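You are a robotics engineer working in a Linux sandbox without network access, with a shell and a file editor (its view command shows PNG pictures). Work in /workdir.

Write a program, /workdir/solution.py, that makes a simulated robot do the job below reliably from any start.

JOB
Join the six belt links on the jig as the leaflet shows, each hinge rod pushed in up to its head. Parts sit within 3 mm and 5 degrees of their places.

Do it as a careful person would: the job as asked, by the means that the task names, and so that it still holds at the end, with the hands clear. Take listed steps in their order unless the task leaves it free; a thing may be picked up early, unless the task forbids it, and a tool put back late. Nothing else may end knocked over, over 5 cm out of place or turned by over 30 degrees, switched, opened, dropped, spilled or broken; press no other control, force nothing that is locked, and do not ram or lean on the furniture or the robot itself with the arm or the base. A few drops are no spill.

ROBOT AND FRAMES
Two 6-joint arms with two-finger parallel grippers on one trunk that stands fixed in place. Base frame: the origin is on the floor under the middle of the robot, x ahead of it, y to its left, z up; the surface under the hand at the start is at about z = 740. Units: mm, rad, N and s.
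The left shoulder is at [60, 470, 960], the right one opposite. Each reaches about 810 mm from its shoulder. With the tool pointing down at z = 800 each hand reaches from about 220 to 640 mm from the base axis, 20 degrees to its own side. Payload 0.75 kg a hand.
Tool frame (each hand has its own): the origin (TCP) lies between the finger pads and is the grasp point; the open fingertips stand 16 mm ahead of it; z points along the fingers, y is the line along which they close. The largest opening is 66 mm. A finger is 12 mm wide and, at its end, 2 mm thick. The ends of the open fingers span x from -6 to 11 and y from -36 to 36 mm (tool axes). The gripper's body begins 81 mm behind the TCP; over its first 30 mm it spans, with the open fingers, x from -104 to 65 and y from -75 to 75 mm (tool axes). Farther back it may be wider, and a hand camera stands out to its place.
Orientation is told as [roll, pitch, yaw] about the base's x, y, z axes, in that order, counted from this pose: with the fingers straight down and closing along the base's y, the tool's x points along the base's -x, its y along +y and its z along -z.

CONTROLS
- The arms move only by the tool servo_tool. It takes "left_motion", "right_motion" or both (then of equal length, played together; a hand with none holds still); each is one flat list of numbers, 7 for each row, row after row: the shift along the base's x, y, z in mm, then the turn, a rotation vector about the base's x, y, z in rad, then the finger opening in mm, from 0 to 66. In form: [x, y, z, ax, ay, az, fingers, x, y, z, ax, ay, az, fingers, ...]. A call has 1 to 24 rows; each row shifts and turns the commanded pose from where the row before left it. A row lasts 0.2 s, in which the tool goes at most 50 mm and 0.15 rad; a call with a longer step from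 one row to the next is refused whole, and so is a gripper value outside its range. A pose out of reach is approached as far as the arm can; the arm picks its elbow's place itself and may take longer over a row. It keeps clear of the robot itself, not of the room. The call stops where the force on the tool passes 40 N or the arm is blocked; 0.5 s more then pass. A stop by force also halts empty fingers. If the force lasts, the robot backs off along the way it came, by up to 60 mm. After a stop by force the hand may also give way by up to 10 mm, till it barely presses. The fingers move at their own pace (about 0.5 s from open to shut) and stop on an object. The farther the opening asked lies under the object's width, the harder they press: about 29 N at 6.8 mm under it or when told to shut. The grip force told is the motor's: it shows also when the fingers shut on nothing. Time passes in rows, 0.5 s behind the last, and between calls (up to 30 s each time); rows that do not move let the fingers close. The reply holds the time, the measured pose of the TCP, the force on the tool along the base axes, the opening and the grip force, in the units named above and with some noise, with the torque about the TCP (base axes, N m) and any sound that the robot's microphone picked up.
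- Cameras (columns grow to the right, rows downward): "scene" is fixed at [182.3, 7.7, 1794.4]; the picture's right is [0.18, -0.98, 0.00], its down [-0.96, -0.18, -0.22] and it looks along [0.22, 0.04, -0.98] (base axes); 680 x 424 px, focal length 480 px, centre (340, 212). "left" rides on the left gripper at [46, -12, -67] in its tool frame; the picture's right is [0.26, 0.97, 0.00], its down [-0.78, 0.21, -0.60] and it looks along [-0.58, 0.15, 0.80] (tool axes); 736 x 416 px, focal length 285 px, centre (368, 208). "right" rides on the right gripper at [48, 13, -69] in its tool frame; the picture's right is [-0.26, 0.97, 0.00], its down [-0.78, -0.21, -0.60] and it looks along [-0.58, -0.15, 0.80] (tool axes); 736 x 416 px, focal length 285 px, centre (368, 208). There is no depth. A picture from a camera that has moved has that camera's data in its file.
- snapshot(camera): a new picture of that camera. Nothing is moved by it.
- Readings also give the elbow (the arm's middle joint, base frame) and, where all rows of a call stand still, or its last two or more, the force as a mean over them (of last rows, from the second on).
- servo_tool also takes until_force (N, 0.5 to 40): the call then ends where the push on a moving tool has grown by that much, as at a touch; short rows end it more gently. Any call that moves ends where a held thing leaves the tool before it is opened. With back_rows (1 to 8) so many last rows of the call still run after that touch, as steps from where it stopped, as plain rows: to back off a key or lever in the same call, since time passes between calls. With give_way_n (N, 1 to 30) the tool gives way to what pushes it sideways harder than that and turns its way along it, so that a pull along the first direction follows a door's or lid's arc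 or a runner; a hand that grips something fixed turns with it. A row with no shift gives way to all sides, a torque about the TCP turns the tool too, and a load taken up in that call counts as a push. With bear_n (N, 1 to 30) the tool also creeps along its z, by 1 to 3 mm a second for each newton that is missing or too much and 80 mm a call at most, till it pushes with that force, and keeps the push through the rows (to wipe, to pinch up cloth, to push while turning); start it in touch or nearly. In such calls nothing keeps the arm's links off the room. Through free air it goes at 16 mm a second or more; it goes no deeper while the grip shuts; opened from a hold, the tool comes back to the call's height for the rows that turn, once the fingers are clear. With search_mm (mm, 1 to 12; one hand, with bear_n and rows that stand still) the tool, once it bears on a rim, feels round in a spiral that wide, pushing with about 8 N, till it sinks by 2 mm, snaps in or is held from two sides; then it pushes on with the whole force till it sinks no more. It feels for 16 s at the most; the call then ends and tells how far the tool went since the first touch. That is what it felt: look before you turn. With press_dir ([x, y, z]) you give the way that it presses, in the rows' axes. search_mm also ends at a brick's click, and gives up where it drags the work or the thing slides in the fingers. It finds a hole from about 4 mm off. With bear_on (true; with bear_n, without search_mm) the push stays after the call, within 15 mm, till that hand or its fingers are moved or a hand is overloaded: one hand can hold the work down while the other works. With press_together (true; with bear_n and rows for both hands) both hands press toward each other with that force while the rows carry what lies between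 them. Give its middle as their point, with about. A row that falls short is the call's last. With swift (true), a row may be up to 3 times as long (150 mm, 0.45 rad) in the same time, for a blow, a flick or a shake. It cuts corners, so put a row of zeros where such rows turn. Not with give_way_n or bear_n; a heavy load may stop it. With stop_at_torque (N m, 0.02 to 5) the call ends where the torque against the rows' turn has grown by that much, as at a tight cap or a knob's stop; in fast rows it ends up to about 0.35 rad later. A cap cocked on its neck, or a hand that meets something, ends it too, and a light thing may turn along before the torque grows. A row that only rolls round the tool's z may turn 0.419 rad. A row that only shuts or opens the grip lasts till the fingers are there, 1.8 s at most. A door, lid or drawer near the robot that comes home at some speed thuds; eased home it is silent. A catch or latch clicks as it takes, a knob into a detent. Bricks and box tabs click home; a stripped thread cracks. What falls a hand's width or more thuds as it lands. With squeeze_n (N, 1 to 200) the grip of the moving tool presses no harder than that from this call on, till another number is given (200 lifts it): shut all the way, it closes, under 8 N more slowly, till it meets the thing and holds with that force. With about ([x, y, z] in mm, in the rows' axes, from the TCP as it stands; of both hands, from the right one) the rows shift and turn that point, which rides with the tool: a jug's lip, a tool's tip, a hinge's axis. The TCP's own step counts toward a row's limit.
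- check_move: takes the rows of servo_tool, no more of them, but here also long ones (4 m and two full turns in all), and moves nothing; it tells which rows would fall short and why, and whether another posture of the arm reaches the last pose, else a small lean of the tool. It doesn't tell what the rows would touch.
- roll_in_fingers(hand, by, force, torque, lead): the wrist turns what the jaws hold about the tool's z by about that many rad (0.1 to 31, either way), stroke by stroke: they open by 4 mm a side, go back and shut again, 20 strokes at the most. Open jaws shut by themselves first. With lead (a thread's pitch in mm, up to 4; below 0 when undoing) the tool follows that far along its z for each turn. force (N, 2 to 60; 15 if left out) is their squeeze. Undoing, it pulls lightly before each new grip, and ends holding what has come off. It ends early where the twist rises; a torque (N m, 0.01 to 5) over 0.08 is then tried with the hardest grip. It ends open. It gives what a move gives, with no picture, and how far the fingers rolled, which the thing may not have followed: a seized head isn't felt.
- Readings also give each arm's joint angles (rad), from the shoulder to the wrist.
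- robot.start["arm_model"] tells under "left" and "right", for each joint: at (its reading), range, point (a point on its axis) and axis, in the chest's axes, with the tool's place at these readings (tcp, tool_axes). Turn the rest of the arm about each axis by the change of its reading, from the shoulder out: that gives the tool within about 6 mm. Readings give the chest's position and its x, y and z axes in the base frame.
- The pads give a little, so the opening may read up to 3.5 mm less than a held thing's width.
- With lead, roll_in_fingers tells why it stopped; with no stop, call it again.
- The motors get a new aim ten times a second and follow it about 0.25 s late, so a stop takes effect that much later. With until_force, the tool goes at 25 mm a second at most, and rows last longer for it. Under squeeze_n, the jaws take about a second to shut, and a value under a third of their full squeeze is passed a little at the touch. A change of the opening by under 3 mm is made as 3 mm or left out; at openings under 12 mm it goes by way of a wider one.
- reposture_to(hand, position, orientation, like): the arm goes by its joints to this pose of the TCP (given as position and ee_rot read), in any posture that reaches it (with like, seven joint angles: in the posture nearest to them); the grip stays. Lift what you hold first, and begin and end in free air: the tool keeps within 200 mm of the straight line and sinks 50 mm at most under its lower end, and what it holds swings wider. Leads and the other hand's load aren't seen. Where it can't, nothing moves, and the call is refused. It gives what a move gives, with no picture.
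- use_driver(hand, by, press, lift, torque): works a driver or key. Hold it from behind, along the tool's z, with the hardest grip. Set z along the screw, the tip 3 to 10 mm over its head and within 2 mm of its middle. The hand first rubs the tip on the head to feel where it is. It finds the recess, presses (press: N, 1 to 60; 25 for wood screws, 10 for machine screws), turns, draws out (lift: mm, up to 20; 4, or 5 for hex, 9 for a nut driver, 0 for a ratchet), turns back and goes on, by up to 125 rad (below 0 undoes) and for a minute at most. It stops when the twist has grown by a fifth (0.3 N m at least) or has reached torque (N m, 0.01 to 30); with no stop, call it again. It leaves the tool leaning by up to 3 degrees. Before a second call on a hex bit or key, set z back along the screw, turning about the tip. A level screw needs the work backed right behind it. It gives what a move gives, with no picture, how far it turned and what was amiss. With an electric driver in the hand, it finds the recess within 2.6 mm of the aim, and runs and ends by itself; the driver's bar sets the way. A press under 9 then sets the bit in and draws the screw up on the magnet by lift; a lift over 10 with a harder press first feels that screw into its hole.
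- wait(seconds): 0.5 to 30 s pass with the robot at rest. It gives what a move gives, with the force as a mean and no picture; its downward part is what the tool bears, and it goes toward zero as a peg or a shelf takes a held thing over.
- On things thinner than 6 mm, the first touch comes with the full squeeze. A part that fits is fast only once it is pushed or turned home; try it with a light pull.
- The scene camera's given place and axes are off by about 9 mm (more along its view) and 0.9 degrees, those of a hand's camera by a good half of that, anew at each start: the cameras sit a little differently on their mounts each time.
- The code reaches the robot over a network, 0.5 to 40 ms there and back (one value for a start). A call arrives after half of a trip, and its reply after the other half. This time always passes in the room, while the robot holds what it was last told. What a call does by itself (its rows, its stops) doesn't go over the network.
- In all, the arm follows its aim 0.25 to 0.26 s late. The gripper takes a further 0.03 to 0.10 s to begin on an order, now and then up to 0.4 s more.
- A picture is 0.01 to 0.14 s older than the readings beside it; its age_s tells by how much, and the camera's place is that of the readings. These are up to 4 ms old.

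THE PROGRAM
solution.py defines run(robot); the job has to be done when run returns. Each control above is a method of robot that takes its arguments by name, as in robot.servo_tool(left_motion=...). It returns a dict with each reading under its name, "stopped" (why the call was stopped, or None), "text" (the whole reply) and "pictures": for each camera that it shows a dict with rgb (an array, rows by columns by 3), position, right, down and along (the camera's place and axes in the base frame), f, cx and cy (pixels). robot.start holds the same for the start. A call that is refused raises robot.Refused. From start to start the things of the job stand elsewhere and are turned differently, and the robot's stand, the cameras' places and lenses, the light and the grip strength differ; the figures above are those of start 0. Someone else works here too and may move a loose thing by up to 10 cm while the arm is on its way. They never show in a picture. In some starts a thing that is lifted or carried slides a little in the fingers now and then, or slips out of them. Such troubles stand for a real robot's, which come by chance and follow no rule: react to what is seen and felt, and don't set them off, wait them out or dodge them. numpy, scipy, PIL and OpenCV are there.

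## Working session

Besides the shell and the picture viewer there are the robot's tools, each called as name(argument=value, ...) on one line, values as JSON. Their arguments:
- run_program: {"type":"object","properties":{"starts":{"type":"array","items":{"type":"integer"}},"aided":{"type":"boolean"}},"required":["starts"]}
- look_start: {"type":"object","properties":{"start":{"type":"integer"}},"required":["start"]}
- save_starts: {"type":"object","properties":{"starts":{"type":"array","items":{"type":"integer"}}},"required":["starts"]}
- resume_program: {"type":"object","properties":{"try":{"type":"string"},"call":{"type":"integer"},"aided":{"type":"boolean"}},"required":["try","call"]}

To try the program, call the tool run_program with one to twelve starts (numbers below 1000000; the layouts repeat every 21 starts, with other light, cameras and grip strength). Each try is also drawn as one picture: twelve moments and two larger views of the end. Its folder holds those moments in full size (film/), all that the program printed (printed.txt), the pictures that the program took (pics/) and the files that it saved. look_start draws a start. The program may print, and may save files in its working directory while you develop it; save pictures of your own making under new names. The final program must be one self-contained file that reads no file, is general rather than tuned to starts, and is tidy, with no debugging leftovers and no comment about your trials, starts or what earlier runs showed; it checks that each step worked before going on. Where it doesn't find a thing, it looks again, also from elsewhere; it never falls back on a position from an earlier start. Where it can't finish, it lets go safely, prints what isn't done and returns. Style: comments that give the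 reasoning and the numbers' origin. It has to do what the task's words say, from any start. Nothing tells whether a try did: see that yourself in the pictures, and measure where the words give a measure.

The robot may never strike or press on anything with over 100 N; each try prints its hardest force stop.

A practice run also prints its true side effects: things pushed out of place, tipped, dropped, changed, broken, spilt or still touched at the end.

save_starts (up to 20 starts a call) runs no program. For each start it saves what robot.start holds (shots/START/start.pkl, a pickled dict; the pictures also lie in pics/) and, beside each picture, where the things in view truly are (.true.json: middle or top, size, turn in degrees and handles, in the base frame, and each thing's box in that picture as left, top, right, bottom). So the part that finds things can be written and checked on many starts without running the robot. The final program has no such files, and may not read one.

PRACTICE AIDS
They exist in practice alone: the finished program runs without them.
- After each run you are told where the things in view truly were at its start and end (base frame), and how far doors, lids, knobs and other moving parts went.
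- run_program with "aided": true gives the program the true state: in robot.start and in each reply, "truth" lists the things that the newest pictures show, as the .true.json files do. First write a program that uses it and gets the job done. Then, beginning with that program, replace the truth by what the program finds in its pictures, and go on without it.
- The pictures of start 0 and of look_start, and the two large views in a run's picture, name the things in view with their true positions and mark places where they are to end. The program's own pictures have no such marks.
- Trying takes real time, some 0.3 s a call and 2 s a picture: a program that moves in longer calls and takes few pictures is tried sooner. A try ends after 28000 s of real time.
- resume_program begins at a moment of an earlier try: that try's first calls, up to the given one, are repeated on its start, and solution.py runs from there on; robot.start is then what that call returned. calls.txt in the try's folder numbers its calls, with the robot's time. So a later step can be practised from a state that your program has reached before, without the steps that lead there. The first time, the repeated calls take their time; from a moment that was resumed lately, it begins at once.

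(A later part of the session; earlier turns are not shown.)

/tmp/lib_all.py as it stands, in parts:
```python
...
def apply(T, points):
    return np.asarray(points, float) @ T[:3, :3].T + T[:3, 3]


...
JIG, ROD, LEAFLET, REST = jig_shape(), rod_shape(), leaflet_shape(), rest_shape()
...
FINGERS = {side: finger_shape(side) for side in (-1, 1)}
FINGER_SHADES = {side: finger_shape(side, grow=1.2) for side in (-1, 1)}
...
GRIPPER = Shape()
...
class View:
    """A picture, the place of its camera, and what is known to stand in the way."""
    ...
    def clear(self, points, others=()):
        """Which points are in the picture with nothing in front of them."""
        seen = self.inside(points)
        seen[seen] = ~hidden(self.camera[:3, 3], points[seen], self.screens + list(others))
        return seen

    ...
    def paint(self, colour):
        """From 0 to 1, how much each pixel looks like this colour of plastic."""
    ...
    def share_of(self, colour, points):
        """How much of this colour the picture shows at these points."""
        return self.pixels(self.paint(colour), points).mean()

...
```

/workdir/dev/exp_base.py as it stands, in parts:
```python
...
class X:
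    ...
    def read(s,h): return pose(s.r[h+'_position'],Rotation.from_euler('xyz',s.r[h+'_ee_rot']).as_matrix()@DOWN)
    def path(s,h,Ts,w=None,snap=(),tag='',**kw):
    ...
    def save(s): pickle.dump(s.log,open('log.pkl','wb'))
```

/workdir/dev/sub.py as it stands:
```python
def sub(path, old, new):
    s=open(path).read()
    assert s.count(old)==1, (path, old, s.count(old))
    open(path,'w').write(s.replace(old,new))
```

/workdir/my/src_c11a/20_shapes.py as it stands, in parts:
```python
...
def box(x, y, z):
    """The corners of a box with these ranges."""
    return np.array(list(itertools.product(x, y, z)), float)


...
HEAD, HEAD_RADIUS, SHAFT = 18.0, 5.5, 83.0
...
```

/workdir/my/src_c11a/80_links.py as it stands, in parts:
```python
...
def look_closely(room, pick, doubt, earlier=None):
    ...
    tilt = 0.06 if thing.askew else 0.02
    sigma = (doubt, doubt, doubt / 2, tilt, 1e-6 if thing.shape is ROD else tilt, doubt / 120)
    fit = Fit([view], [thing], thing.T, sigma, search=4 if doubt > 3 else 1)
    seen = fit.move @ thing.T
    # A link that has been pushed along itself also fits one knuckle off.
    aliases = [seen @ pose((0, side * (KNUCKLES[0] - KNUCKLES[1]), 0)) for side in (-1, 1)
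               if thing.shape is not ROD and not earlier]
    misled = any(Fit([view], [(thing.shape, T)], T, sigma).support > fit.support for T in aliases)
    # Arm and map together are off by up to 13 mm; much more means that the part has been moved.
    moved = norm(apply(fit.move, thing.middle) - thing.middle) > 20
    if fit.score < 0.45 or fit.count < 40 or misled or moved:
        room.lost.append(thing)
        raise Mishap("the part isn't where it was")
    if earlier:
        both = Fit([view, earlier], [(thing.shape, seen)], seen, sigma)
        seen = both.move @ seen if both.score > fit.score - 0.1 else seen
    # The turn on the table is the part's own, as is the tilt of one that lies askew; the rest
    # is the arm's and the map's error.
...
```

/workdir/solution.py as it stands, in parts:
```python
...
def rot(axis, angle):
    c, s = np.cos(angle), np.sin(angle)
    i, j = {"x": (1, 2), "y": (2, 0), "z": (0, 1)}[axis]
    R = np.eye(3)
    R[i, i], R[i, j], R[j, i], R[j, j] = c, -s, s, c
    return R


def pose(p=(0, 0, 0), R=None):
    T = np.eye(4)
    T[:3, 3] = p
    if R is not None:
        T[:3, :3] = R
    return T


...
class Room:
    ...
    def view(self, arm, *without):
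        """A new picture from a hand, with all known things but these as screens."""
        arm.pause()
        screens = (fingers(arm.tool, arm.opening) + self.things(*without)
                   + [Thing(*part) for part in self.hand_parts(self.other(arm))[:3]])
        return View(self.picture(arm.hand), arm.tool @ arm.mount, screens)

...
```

```bash
cd /workdir && cat src/90_search.py
```

```text
# ---------------------------------------------------------------- looking for missing parts

def look_at(room, planner, shape, point, eyes):
    """A hand's view down onto a point, from another side than these eyes'; or None."""
    for arm, T in planner.overlooks(point, eyes)[:4]:
        room.park(room.other(arm))
        if room.try_to_travel(arm, T, OPEN):
            view = room.view(arm, *room.lying_about(shape))
            room.sight_jig(arm, view)
            eyes.append(view.camera[:3, 3])
            return view
    return None


def note(room, planner, thing, view, placed):
    """Enters a part that a hand's view shows; if it seems askew, a second view has to agree."""
    def lies_level():
        # A picture gives a part's height to some 5 mm, and its tilt to 0.07 rad.
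        return norm(offset(room.resting(view, thing).T, thing.T) / np.repeat((8, 0.12), 3)) < 1

    if not lies_level():
        second = look_at(room, planner, thing.shape, thing.middle, [view.camera[:3, 3]])
        again = find_stray([second, view], thing.shape, [thing.T], placed) if second else [thing]
        if not again:
            return
        thing = again[0]
    same = [other for other in room.loose if other.is_at(thing)]
    if lies_level() and same:
        return
    thing = room.resting(view, thing) if lies_level() else Thing(*thing, askew=True)
    room.forget(*same)
    room.loose.append(thing)
    room.spotted.append(thing)


def look_alikes(room, view, shape, things):
    """The pixels that have the colour of a shape for these things, the leaflet or the jig."""
    return covered(view, [thing for thing in things if thing.shape is shape] + room.leaflet
                   + [room.jig] * (shape.colour == "white"))


def look_for(room, planner, shape, point, eyes):
    """Looks for parts of a shape about a point: level ones, and if one is missing, any."""
    on_jig = over_jig(room.jig.T, point)
    point = np.r_[point[:2], (JIG_Z if on_jig else TABLE) + 15]
    view = look_at(room, planner, shape, point, eyes)
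    if view is None:
        return
    placed, found = [thing for thing in room.things(*room.loose) if thing.shape is shape], []
    for level in room.level_parts(view, shape, look_alikes(room, view, shape, placed)):
        found += find_stray([view], shape, [level.T], placed + found, doubt=4)
    for thing in found:
        note(room, planner, thing, view, placed)
    if room.lacks(shape):
        known = placed + found + room.lying_about(shape)
        spots = colour_spots(view, shape, room.table, look_alikes(room, view, shape, known))
        # On the jig or the belt, a part may not stand out by its colour.
        spots = [T for T in spots if norm(T[:3, 3] - eyes[-1]) < NEAR] + [pose(point)] * int(on_jig)
        for thing in find_stray([view], shape, tumbled(view, shape, spots, room.jig.T), known):
            note(room, planner, thing, view, placed)


def check_lost(room, planner, lost, eyes):
    """Looks closely at the place of a mishap, whatever the scene camera makes of it."""
    doubtful = [thing for thing in room.loose if thing.is_at(lost, 70)]
    room.forget(*doubtful)
    look_for(room, planner, lost.shape, lost.middle, eyes)
    room.ghosts += [thing for thing in doubtful if not any(map(thing.is_at, room.loose))]


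def hiding_places(room, shape, lost):
    """Where to look for a missing part, the likeliest first; each time from another side."""
    known = look_alikes(room, room.scene, shape, room.things())
    hints = ([T[:3, 3] for T in colour_spots(room.scene, shape, room.table, known)]
             + [thing.middle for thing in lost if thing.shape is shape])
    behind_jig = list(apply(room.jig.T, box((-140, 0, 140), [75], [0])))
    # From where the hand looks, its camera shows some 200 mm square of the table well.
    grid = (slice(None, None, int(180 / CELL)),) * 2
    table = [np.r_[p, TABLE] for p in PLAN[grid][room.table[grid] > 0]]
    return (2 * hints + behind_jig + hints
            + sorted(table, key=lambda p: norm(p - room.jig.T[:3, 3])))


def find_missing(room, planner):
    """Looks where parts were lost, and then for any that the scene camera doesn't show."""
    lost, eyes = list(room.lost), []
    for k, thing in enumerate(lost):
        room.searches[thing.shape.colour] = 0
        if not any(thing.is_at(other, 70) for other in lost[:k]):
            check_lost(room, planner, thing, eyes)
    wanted = ROD if len(room.belt) == len(BELT) else LINKS[BELT[len(room.belt)]]
    for shape in filter(room.lacks, PARTS):
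        # A search in vain is repeated only when the job can't go on without the part.
        stuck = shape is wanted and not room.lying_about(shape)
        if room.searches[shape.colour] < 1 + stuck:
            for point in hiding_places(room, shape, lost):
                if room.lacks(shape):
                    look_for(room, planner, shape, point, eyes)
            room.searches[shape.colour] += room.lacks(shape)
    room.lost = []
    room.park(*room.arms)
```

```bash
cd /workdir && cp -r src my/src_c12a && cp solution.py my/solution_042.py && grep -n "def find_stray" -B2 -A60 src/*.py | cut -d- -f2- | head -120; grep -n "share" src/*.py
```

```text
182-
183-
src/40_scene.py:184:def find_stray(views, shape, starts, alike, doubt=15):
185-    """The part that best fits close pictures near one of these poses, however it lies.
186-
187-    It is none of the parts alike. The result is a list, which is empty if there is no such part.
188-    """
189-    view, rod = views[0], shape is ROD
190-    spine = [(0, y, 0) for y in range(-15, 75, 5)] if rod else box((-9, 9), (-15, 15), (2, 12))
191-    # A rod that is known would fit again, tilted and nearer or farther; so its colour is hidden.
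192-    paint = view.paint(shape.colour) * (1 - covered(view, alike if rod else []))
193-    sigma = np.array((1, 1, 1, 0.014, 1e-7 if rod else 0.014, 0.011))
194-    best = (0, [])
195-    for T in starts:
196-        for size, least in ((doubt, 0.42), (4, 0.56)):
197-            fit = Fit(views, [(shape, T)], T @ pose(shape.middle), size * sigma, search=2)
198-            T = fit.move @ T
199-            if fit.score < least:
200-                break
201-        else:
202-            T = flat(*T[:3, 3], heading(T)) @ pose(R=rot("x", np.arcsin(T[2, 1]))) if rod else T
203-            thing = Thing(shape, T)
204-            # It has to show from near and in its colour, and it can't be sunk into the table.
205-            if (norm(thing.middle - view.camera[:3, 3]) < NEAR
206-                    and view.pixels(paint, apply(T, spine)).mean() > 0.4
207-                    and apply(T, shape.skin)[:, 2].min() > TABLE - 12
208-                    and not any(thing.is_at(other, 12) for other in alike)):
209-                merit = (fit.score - least) * (showing(views, thing) - (0.65 if rod else 0.4))
210-                best = max(best, (merit / (0.35 if rod else 0.6), [thing]), key=lambda b: b[0])
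211-        if best[0] > 0.13:
212-            break
213-    return best[1]
214-
215-
src/30_view.py:113:    def share_of(self, colour, points):
src/30_view.py:172:    the group's edge points that show, and score the share of them that met an edge.
src/40_scene.py:176:    """The share of a part's outline that nothing else hides."""
src/50_arm.py:216:    def allow_for_lag(self, share=1.0):
src/50_arm.py:217:        self.lag += share * np.clip(self.goal - self.angles, -0.04, 0.04)
src/85_rods.py:111:        if view.share_of("orange", head) > 0.4 and fit.support > best[0]:
```

```bash
cd /workdir && cat src/30_view.py
```

```text
# ---------------------------------------------------------------- pictures

# A grid over all of the table that the arms can reach.
CELL = 2.0
PLAN = np.dstack(np.meshgrid(np.arange(100, 950, CELL), np.arange(-800, 800, CELL), indexing="ij"))
# Points in the middle of the table, before the robot; most of them are bare.
TABLE_MIDDLE = box(np.arange(280, 620, 10), np.arange(-420, 420, 10), [TABLE])


class View:
    """A picture, the place of its camera, and what is known to stand in the way."""

    def __init__(self, picture, camera=None, screens=()):
        self.rgb = picture["rgb"].astype(np.float32)
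        self.f = picture["f"]
        self.centre = np.array([picture["cx"], picture["cy"]]) - 0.5    # pixel middles
        self.size = np.array(self.rgb.shape[1::-1])
        self.camera = told_camera(picture) if camera is None else camera
        self.screens = list(screens)
        self.smooth = cv2.GaussianBlur(self.rgb, (0, 0), 0.6)
        # Most of a picture is even, so the median slope is the grain; an edge has to top it.
        slope = np.linalg.norm(self.smooth[:, 2:] - self.smooth[:, :-2], axis=2)
        self.faint = max(3.0, 1.2 * float(np.median(slope)))
        self.cache = {}

    def follow(self, motion):
        """Moves the camera, with what rides along with it, to where it has turned out to be."""
        self.camera = motion @ self.camera
        self.screens = [part if isinstance(part, Thing) else (part[0], motion @ part[1])
                        for part in self.screens]

    def project(self, points):
        """Pixels and depths of points in the world."""
        local = apply(inv(self.camera), points)
        depth = local[..., 2]
        return self.centre + self.f * local[..., :2] / np.maximum(depth, 1)[..., None], depth

    def rays(self):
        """A point on each pixel's line of sight."""
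        uv = np.dstack(np.meshgrid(*map(np.arange, self.size))) - self.centre
        return apply(self.camera, np.dstack([uv, np.full(uv.shape[:2], self.f)]))

    def at_height(self, point, z):
        """Where the line of sight through a point meets the height z."""
        eye = self.camera[:3, 3]
        return eye + (point - eye) * (z - eye[2]) / (point[2] - eye[2])

    def inside(self, points, border=3):
        uv, depth = self.project(points)
        return (depth > 15) & ((uv > border) & (uv < self.size - 1 - border)).all(-1)

    def clear(self, points, others=()):
        """Which points are in the picture with nothing in front of them."""
        seen = self.inside(points)
        seen[seen] = ~hidden(self.camera[:3, 3], points[seen], self.screens + list(others))
        return seen

    def outline(self, parts):
        """The edge points of these (shape, pose) pairs that show, and their tangents."""
        points, tangents = [], []
        for shape, T in parts:
            p, t = shape.outline(apply(inv(T), self.camera[:3, 3]))
            points.append(apply(T, p))
            tangents.append(t @ T[:3, :3].T)
        points, tangents = np.concatenate(points), np.concatenate(tangents)
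        seen = self.clear(points, parts)
        return points[seen], tangents[seen]

    def normals(self, points, tangents):
        along = self.project(points + 0.1 * tangents)[0] - self.project(points)[0]
        along /= np.linalg.norm(along, axis=1)[:, None] + 1e-9
        return np.c_[-along[:, 1], along[:, 0]]

    def pixels(self, image, points):
        """What an image of this view has where these points show."""
        u, v = np.clip(self.project(points)[0].round(), 0, self.size - 1).astype(int).T
        return image[v, u]

    def hues(self):
        """Logarithms of red to green, of blue to green and of green, and where there is light.

        They are taken against the bare table's, so that the camera's colour cast drops out.
        """
        if "hues" not in self.cache:
            logs = np.log(cv2.GaussianBlur(self.rgb, (0, 0), 0.8) + 8)
            red, green, blue = logs.transpose(2, 0, 1)
            hues = np.dstack([red - green, blue - green, green])
            bare = TABLE_MIDDLE[self.clear(TABLE_MIDDLE)]
            table = self.pixels(hues, bare) if len(bare) > 60 else hues.reshape(-1, 3)
            table = table[table[:, 2] >= np.percentile(table[:, 2], 35)]    # no arms or shadows
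            self.cache["hues"] = (*(hues - np.median(table, 0)).transpose(2, 0, 1),
                                  logs.max(2) > np.log(36))
        return self.cache["hues"]

    def paint(self, colour):
        """From 0 to 1, how much each pixel looks like this colour of plastic."""
        if colour not in self.cache:
            red, blue, green, lit = self.hues()
            # Measured (red, blue): blue links (-0.1, 0.7), yellow (0.1, -0.6), rods (0.4, -0.3),
            # wood (0.15, -0.25), and white plastic, steel and paper (-0.05, 0.1).
            light = (green + 0.45) / 0.2
            level = np.minimum.reduce({
                "blue": [(blue - 0.35) / 0.2],
                "yellow": [(-blue - 0.33) / 0.15, (0.28 - red) / 0.08],
                "orange": [(red - 0.24) / 0.12],
                "thin orange": [(red - 0.11) / 0.12],       # a far shaft, blurred into the table
                "wood": [(red - 0.04) / 0.05, (blue + 0.5) / 0.1],
                "white": [(blue - 0.03) / 0.04, (0.33 - blue) / 0.1, light],
                "table": [(0.07 - np.hypot(red, blue)) / 0.02, light]}[colour])
            self.cache[colour] = (np.clip(level, 0, 1) * lit).astype(np.float32)
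        return self.cache[colour]

    def share_of(self, colour, points):
        """How much of this colour the picture shows at these points."""
        return self.pixels(self.paint(colour), points).mean()

    def from_above(self, image, z):
        """An image of this view laid out on the grid PLAN at the height z."""
        uv = self.project(np.dstack([PLAN, np.full(PLAN.shape[:2], z)]))[0].astype(np.float32)
        return cv2.remap(image, uv[..., 0], uv[..., 1], cv2.INTER_LINEAR)

    def lure(self, blur, colour):
        """For each of 8 directions, how much of an edge (and of the colour) is near a pixel."""
        if "edges" not in self.cache:
            gx, gy = (cv2.Sobel(self.smooth, -1, *d) / 4 for d in ((1, 0), (0, 1)))
            xx, xy, yy = (gx * gx).sum(2), (gx * gy).sum(2), (gy * gy).sum(2)
            power = np.sqrt(xx + yy)
            level = power ** 2 / (power ** 2 + (3 * self.faint) ** 2)
            double = np.arctan2(2 * xy, xx - yy)
            maps = np.array([level * np.maximum(np.cos(double - k * np.pi / 4), 0) ** 3
                             for k in range(8)], np.float32)
            self.cache["edges"] = maps - 0.5 * maps.mean(0)     # clutter is no edge
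        if (blur, colour) not in self.cache:
            # Blurring thins a line out; the gain gives it back its height.
            maps = np.array([cv2.GaussianBlur(m, (0, 0), blur) for m in self.cache["edges"]])
            maps = np.tanh(maps * (0.6 + 0.6 * blur))
            if colour:
                maps += 0.5 * cv2.GaussianBlur(self.paint(colour), (0, 0), blur)
            self.cache[blur, colour] = maps
        return self.cache[blur, colour]

    def nearest_edges(self, uv, normals, reach):
        """Distance along each normal to the likeliest edge, and that edge's strength."""
        s = np.arange(-reach - 1, reach + 1.01, 0.5)
        profile = 0
        for k in (-1, 0, 1):
            start = uv + k * normals[:, ::-1] * (1, -1)
            at = (start[:, None] + s[:, None] * normals[:, None]).astype(np.float32)
            profile = profile + cv2.remap(self.smooth, at[..., 0], at[..., 1], cv2.INTER_LINEAR,
                                          borderMode=cv2.BORDER_REPLICATE) / 3
        slope, s = np.linalg.norm(profile[:, 2:] - profile[:, :-2], axis=2), s[1:-1]
        middle = slope[:, 1:-1]
        peaks = (middle >= slope[:, 2:]) & (middle > slope[:, :-2])
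        merit = peaks * np.sqrt(middle) * np.exp(-0.5 * (s[1:-1] / (0.6 * reach)) ** 2)
        rows, best = np.arange(len(uv)), merit.argmax(1) + 1
        a, b, c = (slope[rows, best + k] for k in (-1, 0, 1))
        found = merit.max(1) > 0
        fine = np.where(found, 0.25 * (a - c) / np.minimum(a - 2 * b + c, -1e-6), 0)
        return s[best] + fine, b * found


def told_camera(picture):
    axes = np.array([picture["right"], picture["down"], picture["along"]], float).T
    return pose(picture["position"], Rotation.from_matrix(axes).as_matrix())


class Fit:
    """Moves a rigid group of parts till its edges lie on those of one or more pictures.

    The group is expected where parts puts it, give or take sigma (mm and rad, along and
    about the axes of the pose pivot). Afterwards move is the motion found, count the number of
    the group's edge points that show, and score the share of them that met an edge.
    """

    def __init__(self, views, parts, pivot, sigma, search=0):
        self.views, self.parts, self.pivot = views, parts, pivot
        self.sigma = np.array(sigma, float)
        self.move, self.score, self.count = np.eye(4), 0.0, 0
        seen = self.outlines(np.zeros(6))
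        if sum(len(p) for p, _ in seen) < 12:
            return
        starts = [np.zeros(6)] + (self.search(seen, search) if search else [])
        tried = [self.refine(x, seen, (6, 4, 3, 2) if k == 0 else (3, 3, 2))
                 for k, x in enumerate(starts)]
        x = max(tried, key=lambda t: t[1] - 0.004 * norm(t[0] / self.sigma) ** 2)[0]
        seen = self.outlines(x)
        self.count = sum(len(p) for p, _ in seen)
        if self.count >= 12:
            x, self.score = self.refine(x, seen, (2, 2, 1.5))
            self.move = self.motion(x)

    @property
    def support(self):
        """For choosing between fits of which more or less shows: the more edges met, the better."""
        return self.count * (self.score - 0.5)

    def motion(self, x):
        return self.pivot @ twist(x) @ inv(self.pivot)

    def outlines(self, x):
        """What shows of the group when moved by x, given in its expected place."""
        M = self.motion(x)
        seen = [view.outline([(s, M @ T) for s, T in self.parts]) for view in self.views]
        return [(apply(inv(M), p), t @ M[:3, :3]) for p, t in seen]

    def slopes(self, view, points, x):
        """Pixels of the points, and how they change with each element of x."""
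        uv = view.project(apply(self.motion(x), points))[0]
        steps = np.diag([1e-2] * 3 + [1e-4] * 3)
        return uv, np.stack([(view.project(apply(self.motion(x + d), points))[0] - uv) / d.sum()
                             for d in steps], axis=2)

    def refine(self, x, seen, reaches):
        prior = np.diag(self.sigma ** -2.0)
        for reach in reaches:
            rows, gaps, strengths, plays = [], [], [], []
            M = self.motion(x)
            for view, (points, tangents) in zip(self.views, seen):
                if len(points):
                    uv, J = self.slopes(view, points, x)
                    normals = view.normals(apply(M, points), tangents @ M[:3, :3].T)
                    gap, strength = view.nearest_edges(uv, normals, reach)
                    rows.append(np.einsum("ni,nij->nj", normals, J))
                    gaps.append(gap)
                    strengths.append(strength / view.faint)
                    # An edge is found to 0.6 pixels, and the shapes are right to 0.2 mm.
                    plays.append(np.hypot(0.6, 0.2 * view.f / view.project(apply(M, points))[1]))
            J, gap, strength, play = map(np.concatenate, (rows, gaps, strengths, plays))
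            trust = np.clip((strength - 0.5) / 3, 0, 1)
            dx = np.zeros(6)
            for _ in range(5):      # least squares that give way to outliers
                weight = trust / (1 + ((gap - J @ dx) / (0.25 * reach)) ** 2)
                normal = (J.T * weight) @ J + prior
                dx = np.linalg.solve(normal, (J.T * weight) @ gap - prior @ x)
            x = x + dx
        met = np.clip(strength / 2, 0, 1) * np.exp(-0.5 * ((gap - J @ dx) / play) ** 2)
        return x, float(met.mean())

    def judge(self, view, points, tangents):
        """A function that rates many poses at once on a blurred map of a picture's edges."""
        normals = view.normals(points, tangents)
        turn = np.round(np.arctan2(normals[:, 1], normals[:, 0]) * 8 / np.pi).astype(int) % 8
        local = apply(inv(self.pivot), points).astype(np.float32)
        to_camera = inv(view.camera) @ self.pivot
        colours = {shape.colour for shape, _ in self.parts}
        colour = colours.pop() if len(colours) == 1 else None

        def merit(X, blur):
            R = to_camera[:3, :3] @ Rotation.from_rotvec(X[:, 3:]).as_matrix()
            c = R.astype(np.float32) @ local.T
            c += apply(to_camera, X[:, :3]).astype(np.float32)[:, :, None]
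            scale = np.float32(view.f) / np.maximum(c[:, 2], 1)
            u, v = ((c[:, k] * scale + np.float32(view.centre[k] + 0.5)).astype(np.int32)
                    for k in (0, 1))
            within = (u >= 0) & (u < view.size[0]) & (v >= 0) & (v < view.size[1])
            hits = view.lure(blur, colour)[turn, v * within, u * within]
            return np.where(within, hits, 0.15).sum(1)

        return merit, np.einsum("ni,nij->nj", normals, self.slopes(view, points, np.zeros(6))[1])

    def search(self, seen, rounds):
        """Starts for refine: random poses, bred on ever sharper maps of the pictures."""
        rng, judges = np.random.default_rng(0), []
        for view, (points, tangents) in zip(self.views, seen):
            some = rng.permutation(len(points))[:220]
            judges += [self.judge(view, points[some], tangents[some])] if len(some) else []
        J = np.concatenate([slopes for _, slopes in judges])

        def merit(X, blur):
            return (sum(judge(X, blur) for judge, _ in judges) / len(J)
                    - 0.004 * ((X / self.sigma) ** 2).sum(1))

        starts = []
        for _ in range(rounds):
            X = rng.normal(size=(2000, 6)) * self.sigma
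            for blur in (5.0, 5.0, 2.5, 2.5, 2.5, 1.2, 1.2):
                best = X[np.argsort(-merit(X, blur))[:50]]
                # Offspring differ by about the blur in the picture, whichever way they move.
                spread = np.linalg.inv(J.T @ J / len(J) * 4 / blur ** 2
                                       + np.diag(4 / self.sigma ** 2))
                noise = rng.normal(size=(750, 6)) @ np.linalg.cholesky(spread).T
                X = np.r_[best, np.repeat(best, 15, 0) + noise]
            starts.append(X[np.argmax(merit(X, 1.2))])
        return starts
```

```bash
cd /workdir && ls -t dev | head -8; ls -t /tmp/*.py 2>/dev/null | head -5; ls runs | tail -3; ls runs/042* | head -20; cat dev/build.sh
```

```text
push_test.py
gaps.py
edge_drops.py
overturn_test.py
slot_drops.py
lastview.py
hooks.py
resume_work.py
/tmp/lib_all.py
/tmp/cfg.py
/tmp/e.py
/tmp/d.py
/tmp/p.py
042_start86
042_start87
042_start88
runs/042_start77:
calls.txt
film
film.png
pics
printed.txt
solution.py

runs/042_start78:
calls.txt
film
film.png
pics
printed.txt
solution.py

runs/042_start79:
calls.txt
film
film.png
#!/bin/bash
# build.sh [extra files]: development build with hooks;  build.sh final: the clean file
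cd /workdir
if [ "$1" = final ]; then cat src/*.py > solution.py; else cat src/*.py dev/hooks.py "$@" > solution.py; fi
python -m py_compile solution.py && echo built; rm -rf __pycache__
```

```bash
cd /workdir && sed -n 73,140p src/80_links.py; cat src/95_run.py
```

```text
        arm.grip(pick.width)
        arm.go([shifted(pick.tool, -24 * pick.way)], pace=8)
        room.lost.append(pick.thing)
        raise Mishap("the fingers have missed the part")
    room.forget(pick.thing)
    arm.load = Thing(pick.thing.shape, inv(pick.hold.T))
    out = shifted(arm.tool, pick.slide + 3 * UP)
    if pick.slide.any():
        arm.creep(out)
    arm.go([arm.raised(out, 25)], pace=8)
    if not arm.holds(pick.hold.thickness):
        raise Mishap("the part hasn't come up with the fingers")


def let_go(arm):
    """Opens the fingers and takes them straight up."""
    arm.grip(OPENING)
    arm.load = None
    arm.go([arm.raised(arm.true_pose(arm.goal), HOVER)], pace=10)


def set_on_table(room, planner, arm, place=None):
    """Sets the held part down at this place, or at another if no way leads there."""
    def go_to(place):
        return room.try_to_travel(arm, shifted(place @ inv(arm.load.T), 35 * UP))

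    if place is None or not go_to(place):
        room.park(room.other(arm))
        places = planner.places_for(arm, arm.tool, arm.load, room.things())
        places = list(itertools.islice(places, 30))
        first = 4 * room.mishaps % 9        # not the same again, in case the place was at fault
        place = next(filter(go_to, places[first:] + places[:first]), None)
        if place is None:
            raise Mishap("there is no room to set the part down")
    view = None if arm.load.shape is ROD else check_link_in_hand(room, arm, needed=False)
    room.sight_jig(arm, view)
    tool = place @ inv(arm.load.T)
    arm.allow_for_lag()
    arm.approach(shifted(tool, 15 * UP), -UP, 3)
    # The soft joints make 2 mm too deep a light push, but the fingers stay off the table.
    arm.go([shifted(tool, -min(arm.tip_height(tool) - 0.5, 2) * UP)], pace=4)
    let_go(arm)


def lower_into_slot(room, arm, seat):
    """Lowers the held link onto its teeth; tells whether it went all the way down.

    Its knuckles pass those of its neighbour with 2 mm to spare, from 14 mm over the plate on.
    """
    for height, tolerance in ((30, 2.5), (18, 2.0), (18, 0.9)):
        if height < 30:
            room.sight_jig(arm, check_link_in_hand(room, arm), doubt=(1, 0.005))
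        tool, middle = seat @ inv(arm.load.T), arm.load.T[:3, 3]
        arm.approach(shifted(tool, height * UP), -UP, tolerance, middle)
    arm.go([shifted(tool, -1.5 * UP)], pace=3)
    # A link on top of something is 5 mm or more short. One that hangs on the teeth's slopes
    # gets a push; the soft joints make 3 mm deeper some 5 N.
    if -5 < arm.miss(tool, middle)[2] < -2:
        arm.go([shifted(tool, -4.5 * UP)], pace=3)
    if arm.miss(tool, middle)[2] > -3:
        return True
    arm.go([shifted(tool, 40 * UP)], pace=8)
    return False


def lies_in(seat, T):
    """Whether a link at the pose T, which is the same from both ends, lies in this slot."""
    offs = [offset(seat, T @ turn) for turn in (np.eye(4), HALF_TURN)]
# ---------------------------------------------------------------- the job

PATIENCE = 10       # moves in a row that may pass without a link seated or a rod home


def free_the_hands(room, planner):
    """After a mishap: draws the fingers back, and sets down what a hand still holds."""
    for arm in room.arms:
        arm.pause()
        if arm.load and arm.opening < 2:
            room.lost.append(Thing(arm.load.shape, arm.tool @ arm.load.T))
            arm.load = None
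        room.withdraw(arm)
        arm.local = np.zeros(6)     # it may stem from the very picture that misled
    for arm in room.arms:
        if arm.load:
            set_on_table(room, planner, arm)
    # Whatever went wrong may have moved what the hands had found.
    room.lost += [thing for thing in room.spotted if thing not in room.lost]
    room.spotted = []


def get_ready(room):
    """Ties the cameras to the hands and the hands to the table, as far as that isn't done."""
    for arm in room.arms:
        if arm.mount is None:
            room.calibrate(arm)
    room.survey()
    for arm in room.arms:
        if not arm.sightings:
            room.get_bearings(arm)
            room.survey()


def work(room, planner):
    """One move at a time, each planned on a new look at the table."""
    idle, upset = 0, False
    while idle < PATIENCE and len(room.closed) < len(HINGES):
        done = len(room.belt) + len(room.closed)
        try:
            if upset:
                free_the_hands(room, planner)
                upset = False
            get_ready(room)
            find_missing(room, planner)
            (move_a_link if len(room.belt) < len(BELT) else move_a_rod)(room, planner)
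        except (Mishap, room.robot.Refused) as mishap:
            print("Trying again:", mishap)
            room.mishaps, upset = room.mishaps + 1, True
        idle = 0 if len(room.belt) + len(room.closed) > done else idle + 1


def finish(room, planner):
    """Leaves both hands empty and clear of everything."""
    try:
        if len(room.closed) < len(HINGES):
            free_the_hands(room, planner)
    except (Mishap, room.robot.Refused) as mishap:
        print("Setting the part down where it is:", mishap)
    for arm in room.arms:
        try:
            if arm.load:
                lowest = apply(arm.tool @ arm.load.T, arm.load.shape.skin)[:, 2].min()
                # 12 N is over the friction that shows in the force reading.
                arm.move([shifted(arm.tool, (TABLE - lowest) * UP)], pace=4, until_force=12)
                let_go(arm)
            room.park(arm)
        except (Mishap, room.robot.Refused) as mishap:
            print(f"The {arm.hand} hand isn't clear:", mishap)


def run(robot):
    room = Room(robot)
    planner = Planner(room)
    work(room, planner)
    finish(room, planner)
    for slot in range(len(room.belt), len(BELT)):
        print(f"Not done: link {slot + 1} from the left ({BELT[slot]}) isn't on the jig.")
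    for hinge in sorted(set(range(len(HINGES))) - room.closed):
        print(f"Not done: the rod of hinge {hinge + 1} from the left isn't home.")
    if len(room.closed) == len(HINGES):
        print("Done: the six links are joined, and each rod was seen to be in up to its head.")
```

```bash
cd /workdir && ls -lt /tmp/*.py dev/*.py my | head -12; grep -l "range(-15,75,5)\|range(-15, 75, 5)" /tmp/*.py dev/*.py /tmp/bash_jobs*/*/* 2>/dev/null | head; cat dev/hooks.py | head -80; ls runs/042_start77/pics | head -5; ls runs/042_start77/pics | wc -l; ls runs/037*start* -d | head -3; ls $(ls -d runs/03* | tail -1) | head
```

```text
-rw-r--r--  1 agent agent 120345 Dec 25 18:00 /tmp/lib_all.py
-rw-r--r--  1 agent agent   1342 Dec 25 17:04 dev/push_test.py
-rw-r--r--  1 agent agent   1346 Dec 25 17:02 dev/gaps.py
-rw-r--r--  1 agent agent     44 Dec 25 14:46 /tmp/cfg.py
-rw-r--r--  1 agent agent   1466 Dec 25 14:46 dev/edge_drops.py
-rw-r--r--  1 agent agent    884 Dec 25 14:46 /tmp/e.py
-rw-r--r--  1 agent agent   1738 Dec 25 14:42 dev/overturn_test.py
-rw-r--r--  1 agent agent    716 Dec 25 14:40 /tmp/d.py
-rw-r--r--  1 agent agent   1081 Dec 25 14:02 dev/slot_drops.py
-rw-r--r--  1 agent agent    191 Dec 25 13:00 /tmp/p.py
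-rw-r--r--  1 agent agent   1000 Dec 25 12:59 /tmp/c.py
-rw-r--r--  1 agent agent 118161 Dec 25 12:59 /tmp/cur.py
/tmp/cur.py
/tmp/lib_all.py


# ================= development hooks
import pickle as _pk, time as _time, sys as _sys, os as _os, traceback as _tb
from PIL import Image as _Im, ImageDraw as _ID
np.set_printoptions(precision=1, suppress=True, linewidth=200)
_D = dict(n=0, calls=0, t=0.0, truth={}, room=None, fits=0, pic=0)
_LOG = open('log.txt', 'w')
def _log(*a): print(f"[{_D['calls']}|{_D['t']:.0f}]", *a, flush=True, file=_LOG)
def _f6(x): return f"{np.round(x[:3],1)}{np.round(np.degrees(x[3:]),1)}"
class _Robot:
    def __init__(s, r): s.r = r; s.start = r.start; s.Refused = r.Refused
    def __getattr__(s, k):
        def f(**kw):
            rep = getattr(s.r, k)(**kw); _D['calls'] += 1; _D['t'] = rep.get('t', _D['t'])
            if k == 'snapshot': _D['pic'] += 1
            for x in rep.get('truth') or []: _D['truth'][x['name']] = x
            _D['last_truth'] = rep.get('truth') or _D.get('last_truth')
            if rep.get('stopped'): _log('STOPPED', rep['stopped'])
            if 'out of reach' in rep['text'] or 'sound' in rep['text'].lower() and 'sound: none' not in rep['text'].lower():
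                _log('TEXT', [l for l in rep['text'].split('\n') if 'reach' in l or 'ound' in l])
            return rep
        return f
def _overlay(view, parts, name, text):
    P, T = view.outline(parts); s = 2
    im = _Im.fromarray(view.rgb.astype('u1')).resize(tuple(int(v) for v in view.size * s), _Im.BICUBIC); d = _ID.Draw(im)
    if len(P):
        uv = view.project(P)[0]; gap, st = view.nearest_edges(uv, view.normals(P, T), 2)
        for p, e, w in zip((uv + .5) * s, gap, st): d.rectangle([p[0] - 1, p[1] - 1, p[0], p[1]], fill='cyan' if w < view.faint else 'lime' if abs(e) < .8 else 'red')
    im = im.rotate(180); _ID.Draw(im).text((2, 2), text, fill='magenta'); im.save(name, quality=88)
_fit0 = Fit.__init__
def _fit(s, views, parts, pivot, sigma, search=0):
    _fit0(s, views, parts, pivot, sigma, search)
    who = _sys._getframe(1).f_code.co_name
    if who in ('settle', 'find_stray'): return
    _D['fits'] += 1
    text = f"fit{_D['fits']} {who} sc {s.score:.2f} n {s.count} mv {_f6(offset(pivot, s.move @ pivot))}"
    _log('   ', text)
    for k, v in enumerate(views):
        _overlay(v, [(sh, s.move @ T) for sh, T in parts], f"f{_D['fits']:03d}{'abc'[k]}.jpg", text)
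    if SAVE_FITS:
        def name(sh): return next((k for k, v in _SH.items() if v is sh), None)
        _pk.dump(dict(who=who, views=[(v.rgb.astype('u1'), v.f, v.centre, v.camera, [(name(a), b) for a, b in v.screens]) for v in views],
                      parts=[(name(a), b) for a, b in parts], pivot=pivot, sigma=sigma, search=search, move=s.move), open(f"f{_D['fits']:03d}.pkl", 'wb'))
Fit.__init__ = _fit
_SH = dict(JIG=JIG, ROD=ROD, LEAFLET=LEAFLET, REST=REST, GRIPPER=GRIPPER, **LINKS, **{f'F{k}': v for k, v in FINGERS.items()}, **{f'S{k}': v for k, v in FINGER_SHADES.items()})
SAVE_FITS = True
_tk0 = Arm.take
def _tk(s, reply): _tk0(s, reply); s.force = np.array(reply[s.hand + '_wrist_force'])
Arm.take = _tk
_app0 = Arm.approach
def _app(s, T, way, tolerance, point=FINGER_TIP, *a, **k):
    c = _D['calls']; ok = _app0(s, T, way, tolerance, point, *a, **k)
    _log(f"    approach {s.hand} ok={ok} n={_D['calls']-c} miss {s.miss(T, point)} turn {np.degrees(step(s.tool, T)[3:])} lag {s.lag*1000} F {s.force}")
    return ok
Arm.approach = _app
_grip0 = Arm.grip
def _grip(s, width, *a, **k):
    m = s.miss(s.true_pose(s.goal), FINGER_TIP); _grip0(s, width, *a, **k); _log(f"    grip {s.hand} {width} -> {s.opening} miss before {m} F {s.force}")
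Arm.grip = _grip
class _P(_pk.Pickler):
    def persistent_id(s, o):
        if isinstance(o, _Robot): return 'robot'
        if isinstance(o, Shape): return next(k for k, v in _SH.items() if v is o)
def _save(room, tag):
    def d(o):
        if isinstance(o, Thing): return ('T', next(k for k, v in _SH.items() if v is o.shape), o.T, o.askew, id(o))
        if isinstance(o, Arm): return ('A', {k: d(v) for k, v in vars(o).items() if k != 'robot'})
        if isinstance(o, list): return [d(v) for v in o]
        if isinstance(o, dict): return {k: d(v) for k, v in o.items()}
        return o
    _pk.dump({k: d(v) for k, v in vars(room).items() if k not in ('robot', 'scene')}, open(f"state_{_D['calls']}.pkl", 'wb'))
def _load(robot, path):
    memo = {}
    def u(o):
        if isinstance(o, tuple) and isinstance(o[0], str) and o[0] == 'T': return Thing(_SH[o[1]], o[2]) if len(o) == 3 else memo.setdefault(o[4], Thing(_SH[o[1]], o[2], o[3]))
        if isinstance(o, tuple) and isinstance(o[0], str) and o[0] == 'A':
            a = Arm.__new__(Arm); vars(a).update({k: u(v) for k, v in o[1].items()}); a.robot = robot; return a
        if isinstance(o, list): return [u(v) for v in o]
        if isinstance(o, dict): return {k: u(v) for k, v in o.items()}
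000_left.json
000_left.png
000_right.json
000_right.png
000_scene.json
418
runs/037_start224
runs/037_start231
runs/037_start232
calls.txt
f001.pkl
f001a.jpg
f002.pkl
f002a.jpg
f003.pkl
f003a.jpg
f004.pkl
f004a.jpg
f005.pkl
```

```bash
cd /workdir && cat > dev/orange.py <<'E'
import sys, glob, pickle, numpy as np
sys.path.insert(0,'/workdir/my')
import importlib.util
sp=importlib.util.spec_from_file_location('S','/workdir/my/solution_042.py'); S=importlib.util.module_from_spec(sp); sp.loader.exec_module(S)
SH = dict(JIG=S.JIG, ROD=S.ROD, LEAFLET=S.LEAFLET, REST=S.REST, GRIPPER=S.GRIPPER, **S.LINKS, **{f'F{k}': v for k, v in S.FINGERS.items()}, **{f'S{k}': v for k, v in S.FINGER_SHADES.items()})
import re
out=[]
for log in sorted(glob.glob('/workdir/runs/03[0-9]_*/log.txt')+glob.glob('/workdir/runs/02[5-9]_*/log.txt')):
    d=log[:-7]
    for m in re.finditer(r'fit(\d+) look_closely sc (\S+) n (\d+)', open(log).read()):
        try: f=pickle.load(open(f'{d}f{int(m[1]):03d}.pkl','rb'))
        except Exception as e: continue
        if f['parts'][0][0]!='ROD' or len(f['views'])>1 or float(m[2])<0.45 or int(m[3])<40: continue
        rgb,fl,c,cam,scr=f['views'][0]
        v=S.View(dict(rgb=rgb,f=fl,cx=c[0]+.5,cy=c[1]+.5),cam,[(SH[a],b) for a,b in scr if a])
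        P=S.apply(f['move']@f['parts'][0][1],[(0,y,0) for y in range(-15,75,5)]); P=P[v.clear(P)]
        out.append((v.share_of('thin orange',P),v.share_of('orange',P),len(P),d,m[1],m[2]))
out.sort(); print(len(out))
for o in out[:12]: print(o)
print(min(o[2] for o in out))
E
timeout 500 python dev/orange.py
```

```text
380
(np.float32(1.0), np.float32(0.8866674), 18, '/workdir/runs/031_start221/', '208', '0.58')
(np.float32(1.0), np.float32(0.9444444), 18, '/workdir/runs/025_start1038/', '274', '0.63')
(np.float32(1.0), np.float32(0.99825263), 18, '/workdir/runs/029_start35/', '207', '0.97')
(np.float32(1.0), np.float32(1.0), 8, '/workdir/runs/030_start49/', '153', '0.84')
(np.float32(1.0), np.float32(1.0), 13, '/workdir/runs/029_start40/', '131', '0.87')
(np.float32(1.0), np.float32(1.0), 14, '/workdir/runs/025_start1038/', '278', '0.71')
(np.float32(1.0), np.float32(1.0), 14, '/workdir/runs/029_start36/', '133', '0.85')
(np.float32(1.0), np.float32(1.0), 14, '/workdir/runs/029_start52/', '200', '0.87')
(np.float32(1.0), np.float32(1.0), 14, '/workdir/runs/029_start52/', '225', '0.90')
(np.float32(1.0), np.float32(1.0), 14, '/workdir/runs/030_start49/', '126', '0.81')
(np.float32(1.0), np.float32(1.0), 14, '/workdir/runs/031_start223/', '269', '0.90')
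(np.float32(1.0), np.float32(1.0), 15, '/workdir/runs/025_start1038/', '273', '0.77')
8
```

```bash
cd /workdir && ls runs/042_start77/pics | grep -E "^55[0-9]|^56[0-9]" ; cat > /tmp/g.py <<'E'
import sys, json, glob, numpy as np, importlib.util
from PIL import Image
sp=importlib.util.spec_from_file_location('S','/workdir/my/solution_042.py'); S=importlib.util.module_from_spec(sp); sp.loader.exec_module(S)
rows=[]
for n in ('556','560'):
    p=glob.glob(f'/workdir/runs/042_start77/pics/{n}_*.png')[0]
    j=json.load(open(p[:-4]+'.json')); j['rgb']=np.array(Image.open(p).convert('RGB'))
    j.setdefault('position', j.get('position_mm'))
    v=S.View(j)
    m=np.dstack([v.paint('thin orange')*255]*3).astype('u1')
    rows.append(np.hstack([j['rgb'],m]))
Image.fromarray(np.vstack(rows)).save('/workdir/my/ghost_thin.png')
E
python /tmp/g.py; cat runs/042_start77/pics/556_*.json | head -30
```

```text
556_right.json
556_right.png
560_right.json
560_right.png
{"position": [425.2, -170.6, 954.2], "right": [-0.7138, 0.6954, -0.0839], "down": [0.654, 0.7047, 0.2751], "along": [0.2504, 0.1415, -0.9577], "f": 285.2, "cx": 368.0, "cy": 208.0, "age_s": 0.037}
```

View /workdir/my/ghost_thin.png

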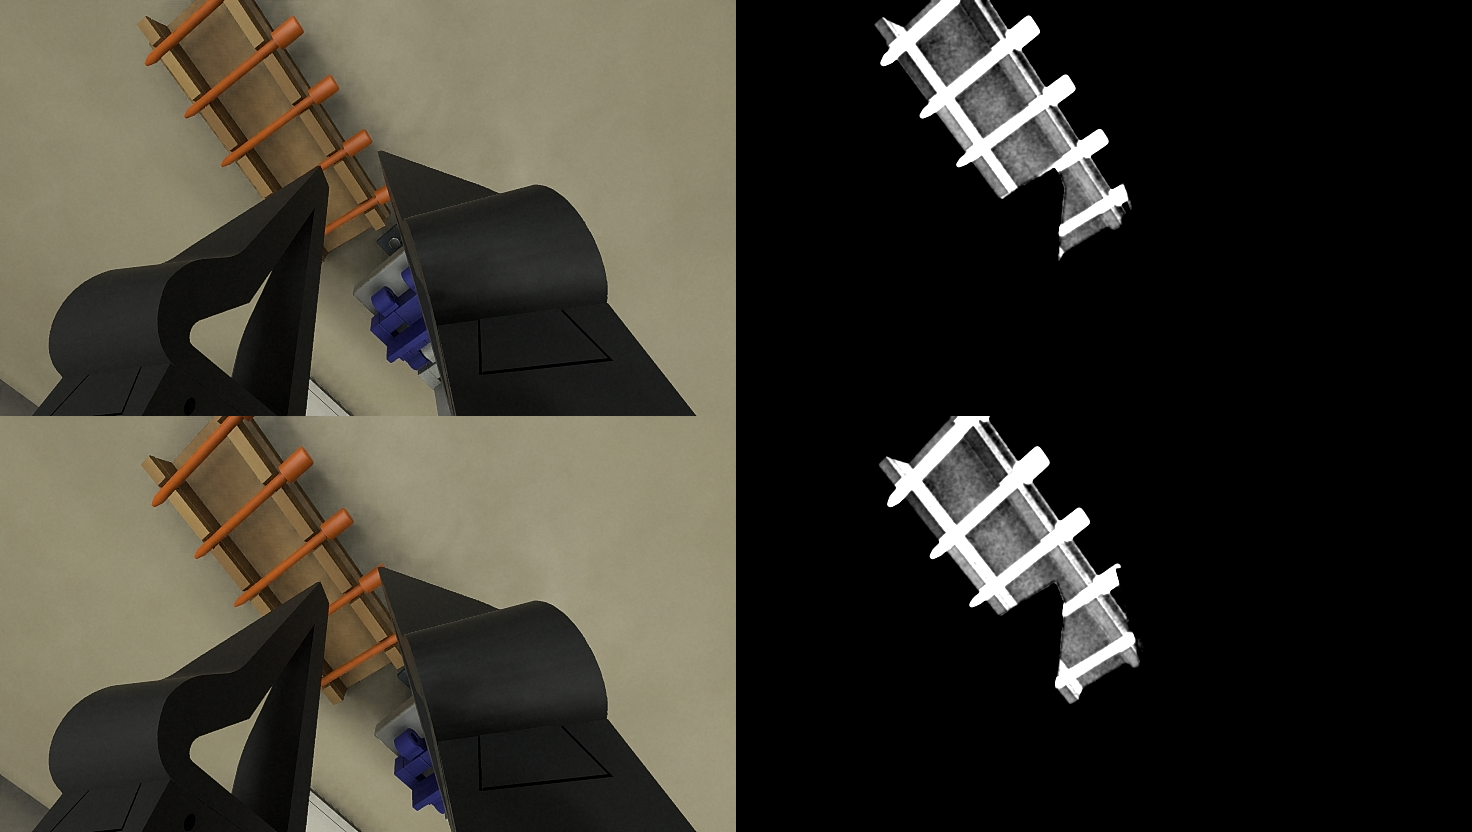

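```bash
cd /workdir && grep -n "ROD" src/20_shapes.py; grep -n "^ROD = " -B14 -A6 src/20_shapes.py; grep -n "def box" -A5 src/10_base.py; grep -n "def apply" -A5 src/10_base.py; cat dev/sub.py
```

```text
125:        within = within or (20 if self.shape is ROD else 30)
140:ROD_Z = TABLE + 29.0            # axis of a rod that lies in the rest
253:JIG, ROD, LEAFLET, REST = jig_shape(), rod_shape(), leaflet_shape(), rest_shape()
254:PARTS = [*LINKS.values(), ROD]
40:def apply(T, points):
41-    return np.asarray(points, float) @ T[:3, :3].T + T[:3, 3]
42-
43-
44-def twist(x):
45-    """The pose of a shift x[:3] and a rotation vector x[3:]."""
def sub(path, old, new):
    s=open(path).read()
    assert s.count(old)==1, (path, old, s.count(old))
    open(path,'w').write(s.replace(old,new))
```

```bash
cd /workdir && sed -n 128,160p src/20_shapes.py; grep -n "def rod_shape" -A14 src/20_shapes.py
```

```text
# All sizes of parts were measured by fitting these shapes to close pictures of them.
# Links and jig: x runs along the belt, y along the hinges away from the robot, z up.
PITCH = 50.0                    # from hinge to hinge
HINGE_Z = 7.0                   # hinge axis over a link's underside
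BODY_Z = 14.0                   # a link's body; its rib stands on it
HALF_WIDTH = 42.0               # from a link's middle to its end faces
KNUCKLES = (35.4, 7.1, -21.2)   # where they are along the hinge on the side toward -x
RIB_TOP = {"blue": 29.0, "yellow": 29.0, "white": 50.0}
JIG_Z = TABLE + 45.0            # top of the jig's plate
TOOTH_Z = 9.0
HEAD, HEAD_RADIUS, SHAFT = 18.0, 5.5, 83.0
ROD_Z = TABLE + 29.0            # axis of a rod that lies in the rest
# The leaflet, from left to right: its steps 2 to 4 set these down, step 5 adds the rods.
BELT = ("blue", "white", "blue", "yellow", "white", "blue")


def link_shape(colour):
    """Three knuckles a side, staggered so that the link is the same after half a turn."""
    s = Shape(colour, (0, 0, HINGE_Z))
    s.block(0, 0, (16.9, HALF_WIDTH), 0, BODY_Z)
    s.block(0, 0, (2.2, 40), BODY_Z, RIB_TOP[colour])
    for side, y in itertools.product((-1, 1), KNUCKLES):
        x, y = side * PITCH / 2, -side * y
        s.cone(x, HINGE_Z, y - 6.1, y + 6.1, 7.1, 7.1)
        s.solid(box((side * 16, x), (y - 6.1, y + 6.1), (0.7, 13.3)))
        for face in (-1, 1):
            s.ring(x, y + 6.1 * face, HINGE_Z, 7.1, face)
            s.ring(x, y + 6.1 * face, HINGE_Z, 3.9, face, bore=True)
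            s.line((side * 17, y + 6.1 * face, 13.3), (side * 22, y + 6.1 * face, 13.3),
                   (0, 0, 1), (0, face, 0))
    s.keep_off((-32, 32), (-HALF_WIDTH, HALF_WIDTH), (0, BODY_Z))
    s.keep_off((-2.2, 2.2), (-40, 40), (BODY_Z, RIB_TOP[colour]))
180:def rod_shape():
181-    """Its origin is at the head's shoulder, and y runs to the point."""
182-    s = Shape("orange", (0, (SHAFT - HEAD) / 2, 0))
183-    s.cone(0, 0, -HEAD + 0.4, 0, 5.4, 5.4)
184-    s.cone(0, 0, 0, SHAFT - 6.5, 2.75, 2.75)
185-    s.cone(0, 0, SHAFT - 6.5, SHAFT, 2.75, 1.1)
186-    s.ring(0, -HEAD + 0.4, 0, 5.3, -1)
187-    s.ring(0, 0, 0, 5.3, 1)
188-    s.ring(0, SHAFT, 0, 1.1, 1)
189-    s.keep_off((-HEAD_RADIUS, HEAD_RADIUS), (-HEAD, 0), (-HEAD_RADIUS, HEAD_RADIUS))
190-    s.keep_off((-2.7, 2.7), (0, SHAFT), (-2.7, 2.7))
191-    return s
192-
193-
194-END_FOR_END = pose((0, SHAFT - HEAD, 0), rot("z", np.pi))
```

```bash
cd /workdir && python - <<'E'
import sys; sys.path.insert(0,'dev')
from sub import sub
sub('src/20_shapes.py', "END_FOR_END = pose((0, SHAFT - HEAD, 0), rot(\"z\", np.pi))",
 "SPINE = [(0, y, 0) for y in range(-15, 75, 5)]      # along a rod's axis, short of its ends\nEND_FOR_END = pose((0, SHAFT - HEAD, 0), rot(\"z\", np.pi))")
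sub('src/40_scene.py', "spine = [(0, y, 0) for y in range(-15, 75, 5)] if rod else box(", "spine = SPINE if rod else box(")
sub('src/80_links.py', """    # Arm and map together are off by up to 13 mm; much more means that the part has been moved.
""", """    # A rod has so few edges that those of other things can pass for them, but not its colour.
    spine = apply(seen, SPINE)
    if thing.shape is ROD and view.clear(spine).any():
        misled = view.share_of("orange", spine[view.clear(spine)]) < 0.4
    # Arm and map together are off by up to 13 mm; much more means that the part has been moved.
""")
E
grep -n "SPINE" src/*.py; dev/build.sh final; awk 'length>100' solution.py; diff my/solution_042.py solution.py; python -m pyflakes solution.py 2>&1 | head
```

```text
src/20_shapes.py:194:SPINE = [(0, y, 0) for y in range(-15, 75, 5)]      # along a rod's axis, short of its ends
src/40_scene.py:190:    spine = SPINE if rod else box((-9, 9), (-15, 15), (2, 12))
src/80_links.py:19:    spine = apply(seen, SPINE)
built
298a299
> SPINE = [(0, y, 0) for y in range(-15, 75, 5)]      # along a rod's axis, short of its ends
881c882
<     spine = [(0, y, 0) for y in range(-15, 75, 5)] if rod else box((-9, 9), (-15, 15), (2, 12))
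---
>     spine = SPINE if rod else box((-9, 9), (-15, 15), (2, 12))
1928a1930,1933
>     # A rod has so few edges that those of other things can pass for them, but not its colour.
>     spine = apply(seen, SPINE)
>     if thing.shape is ROD and view.clear(spine).any():
>         misled = view.share_of("orange", spine[view.clear(spine)]) < 0.4
python3.13: No module named pyflakes
```

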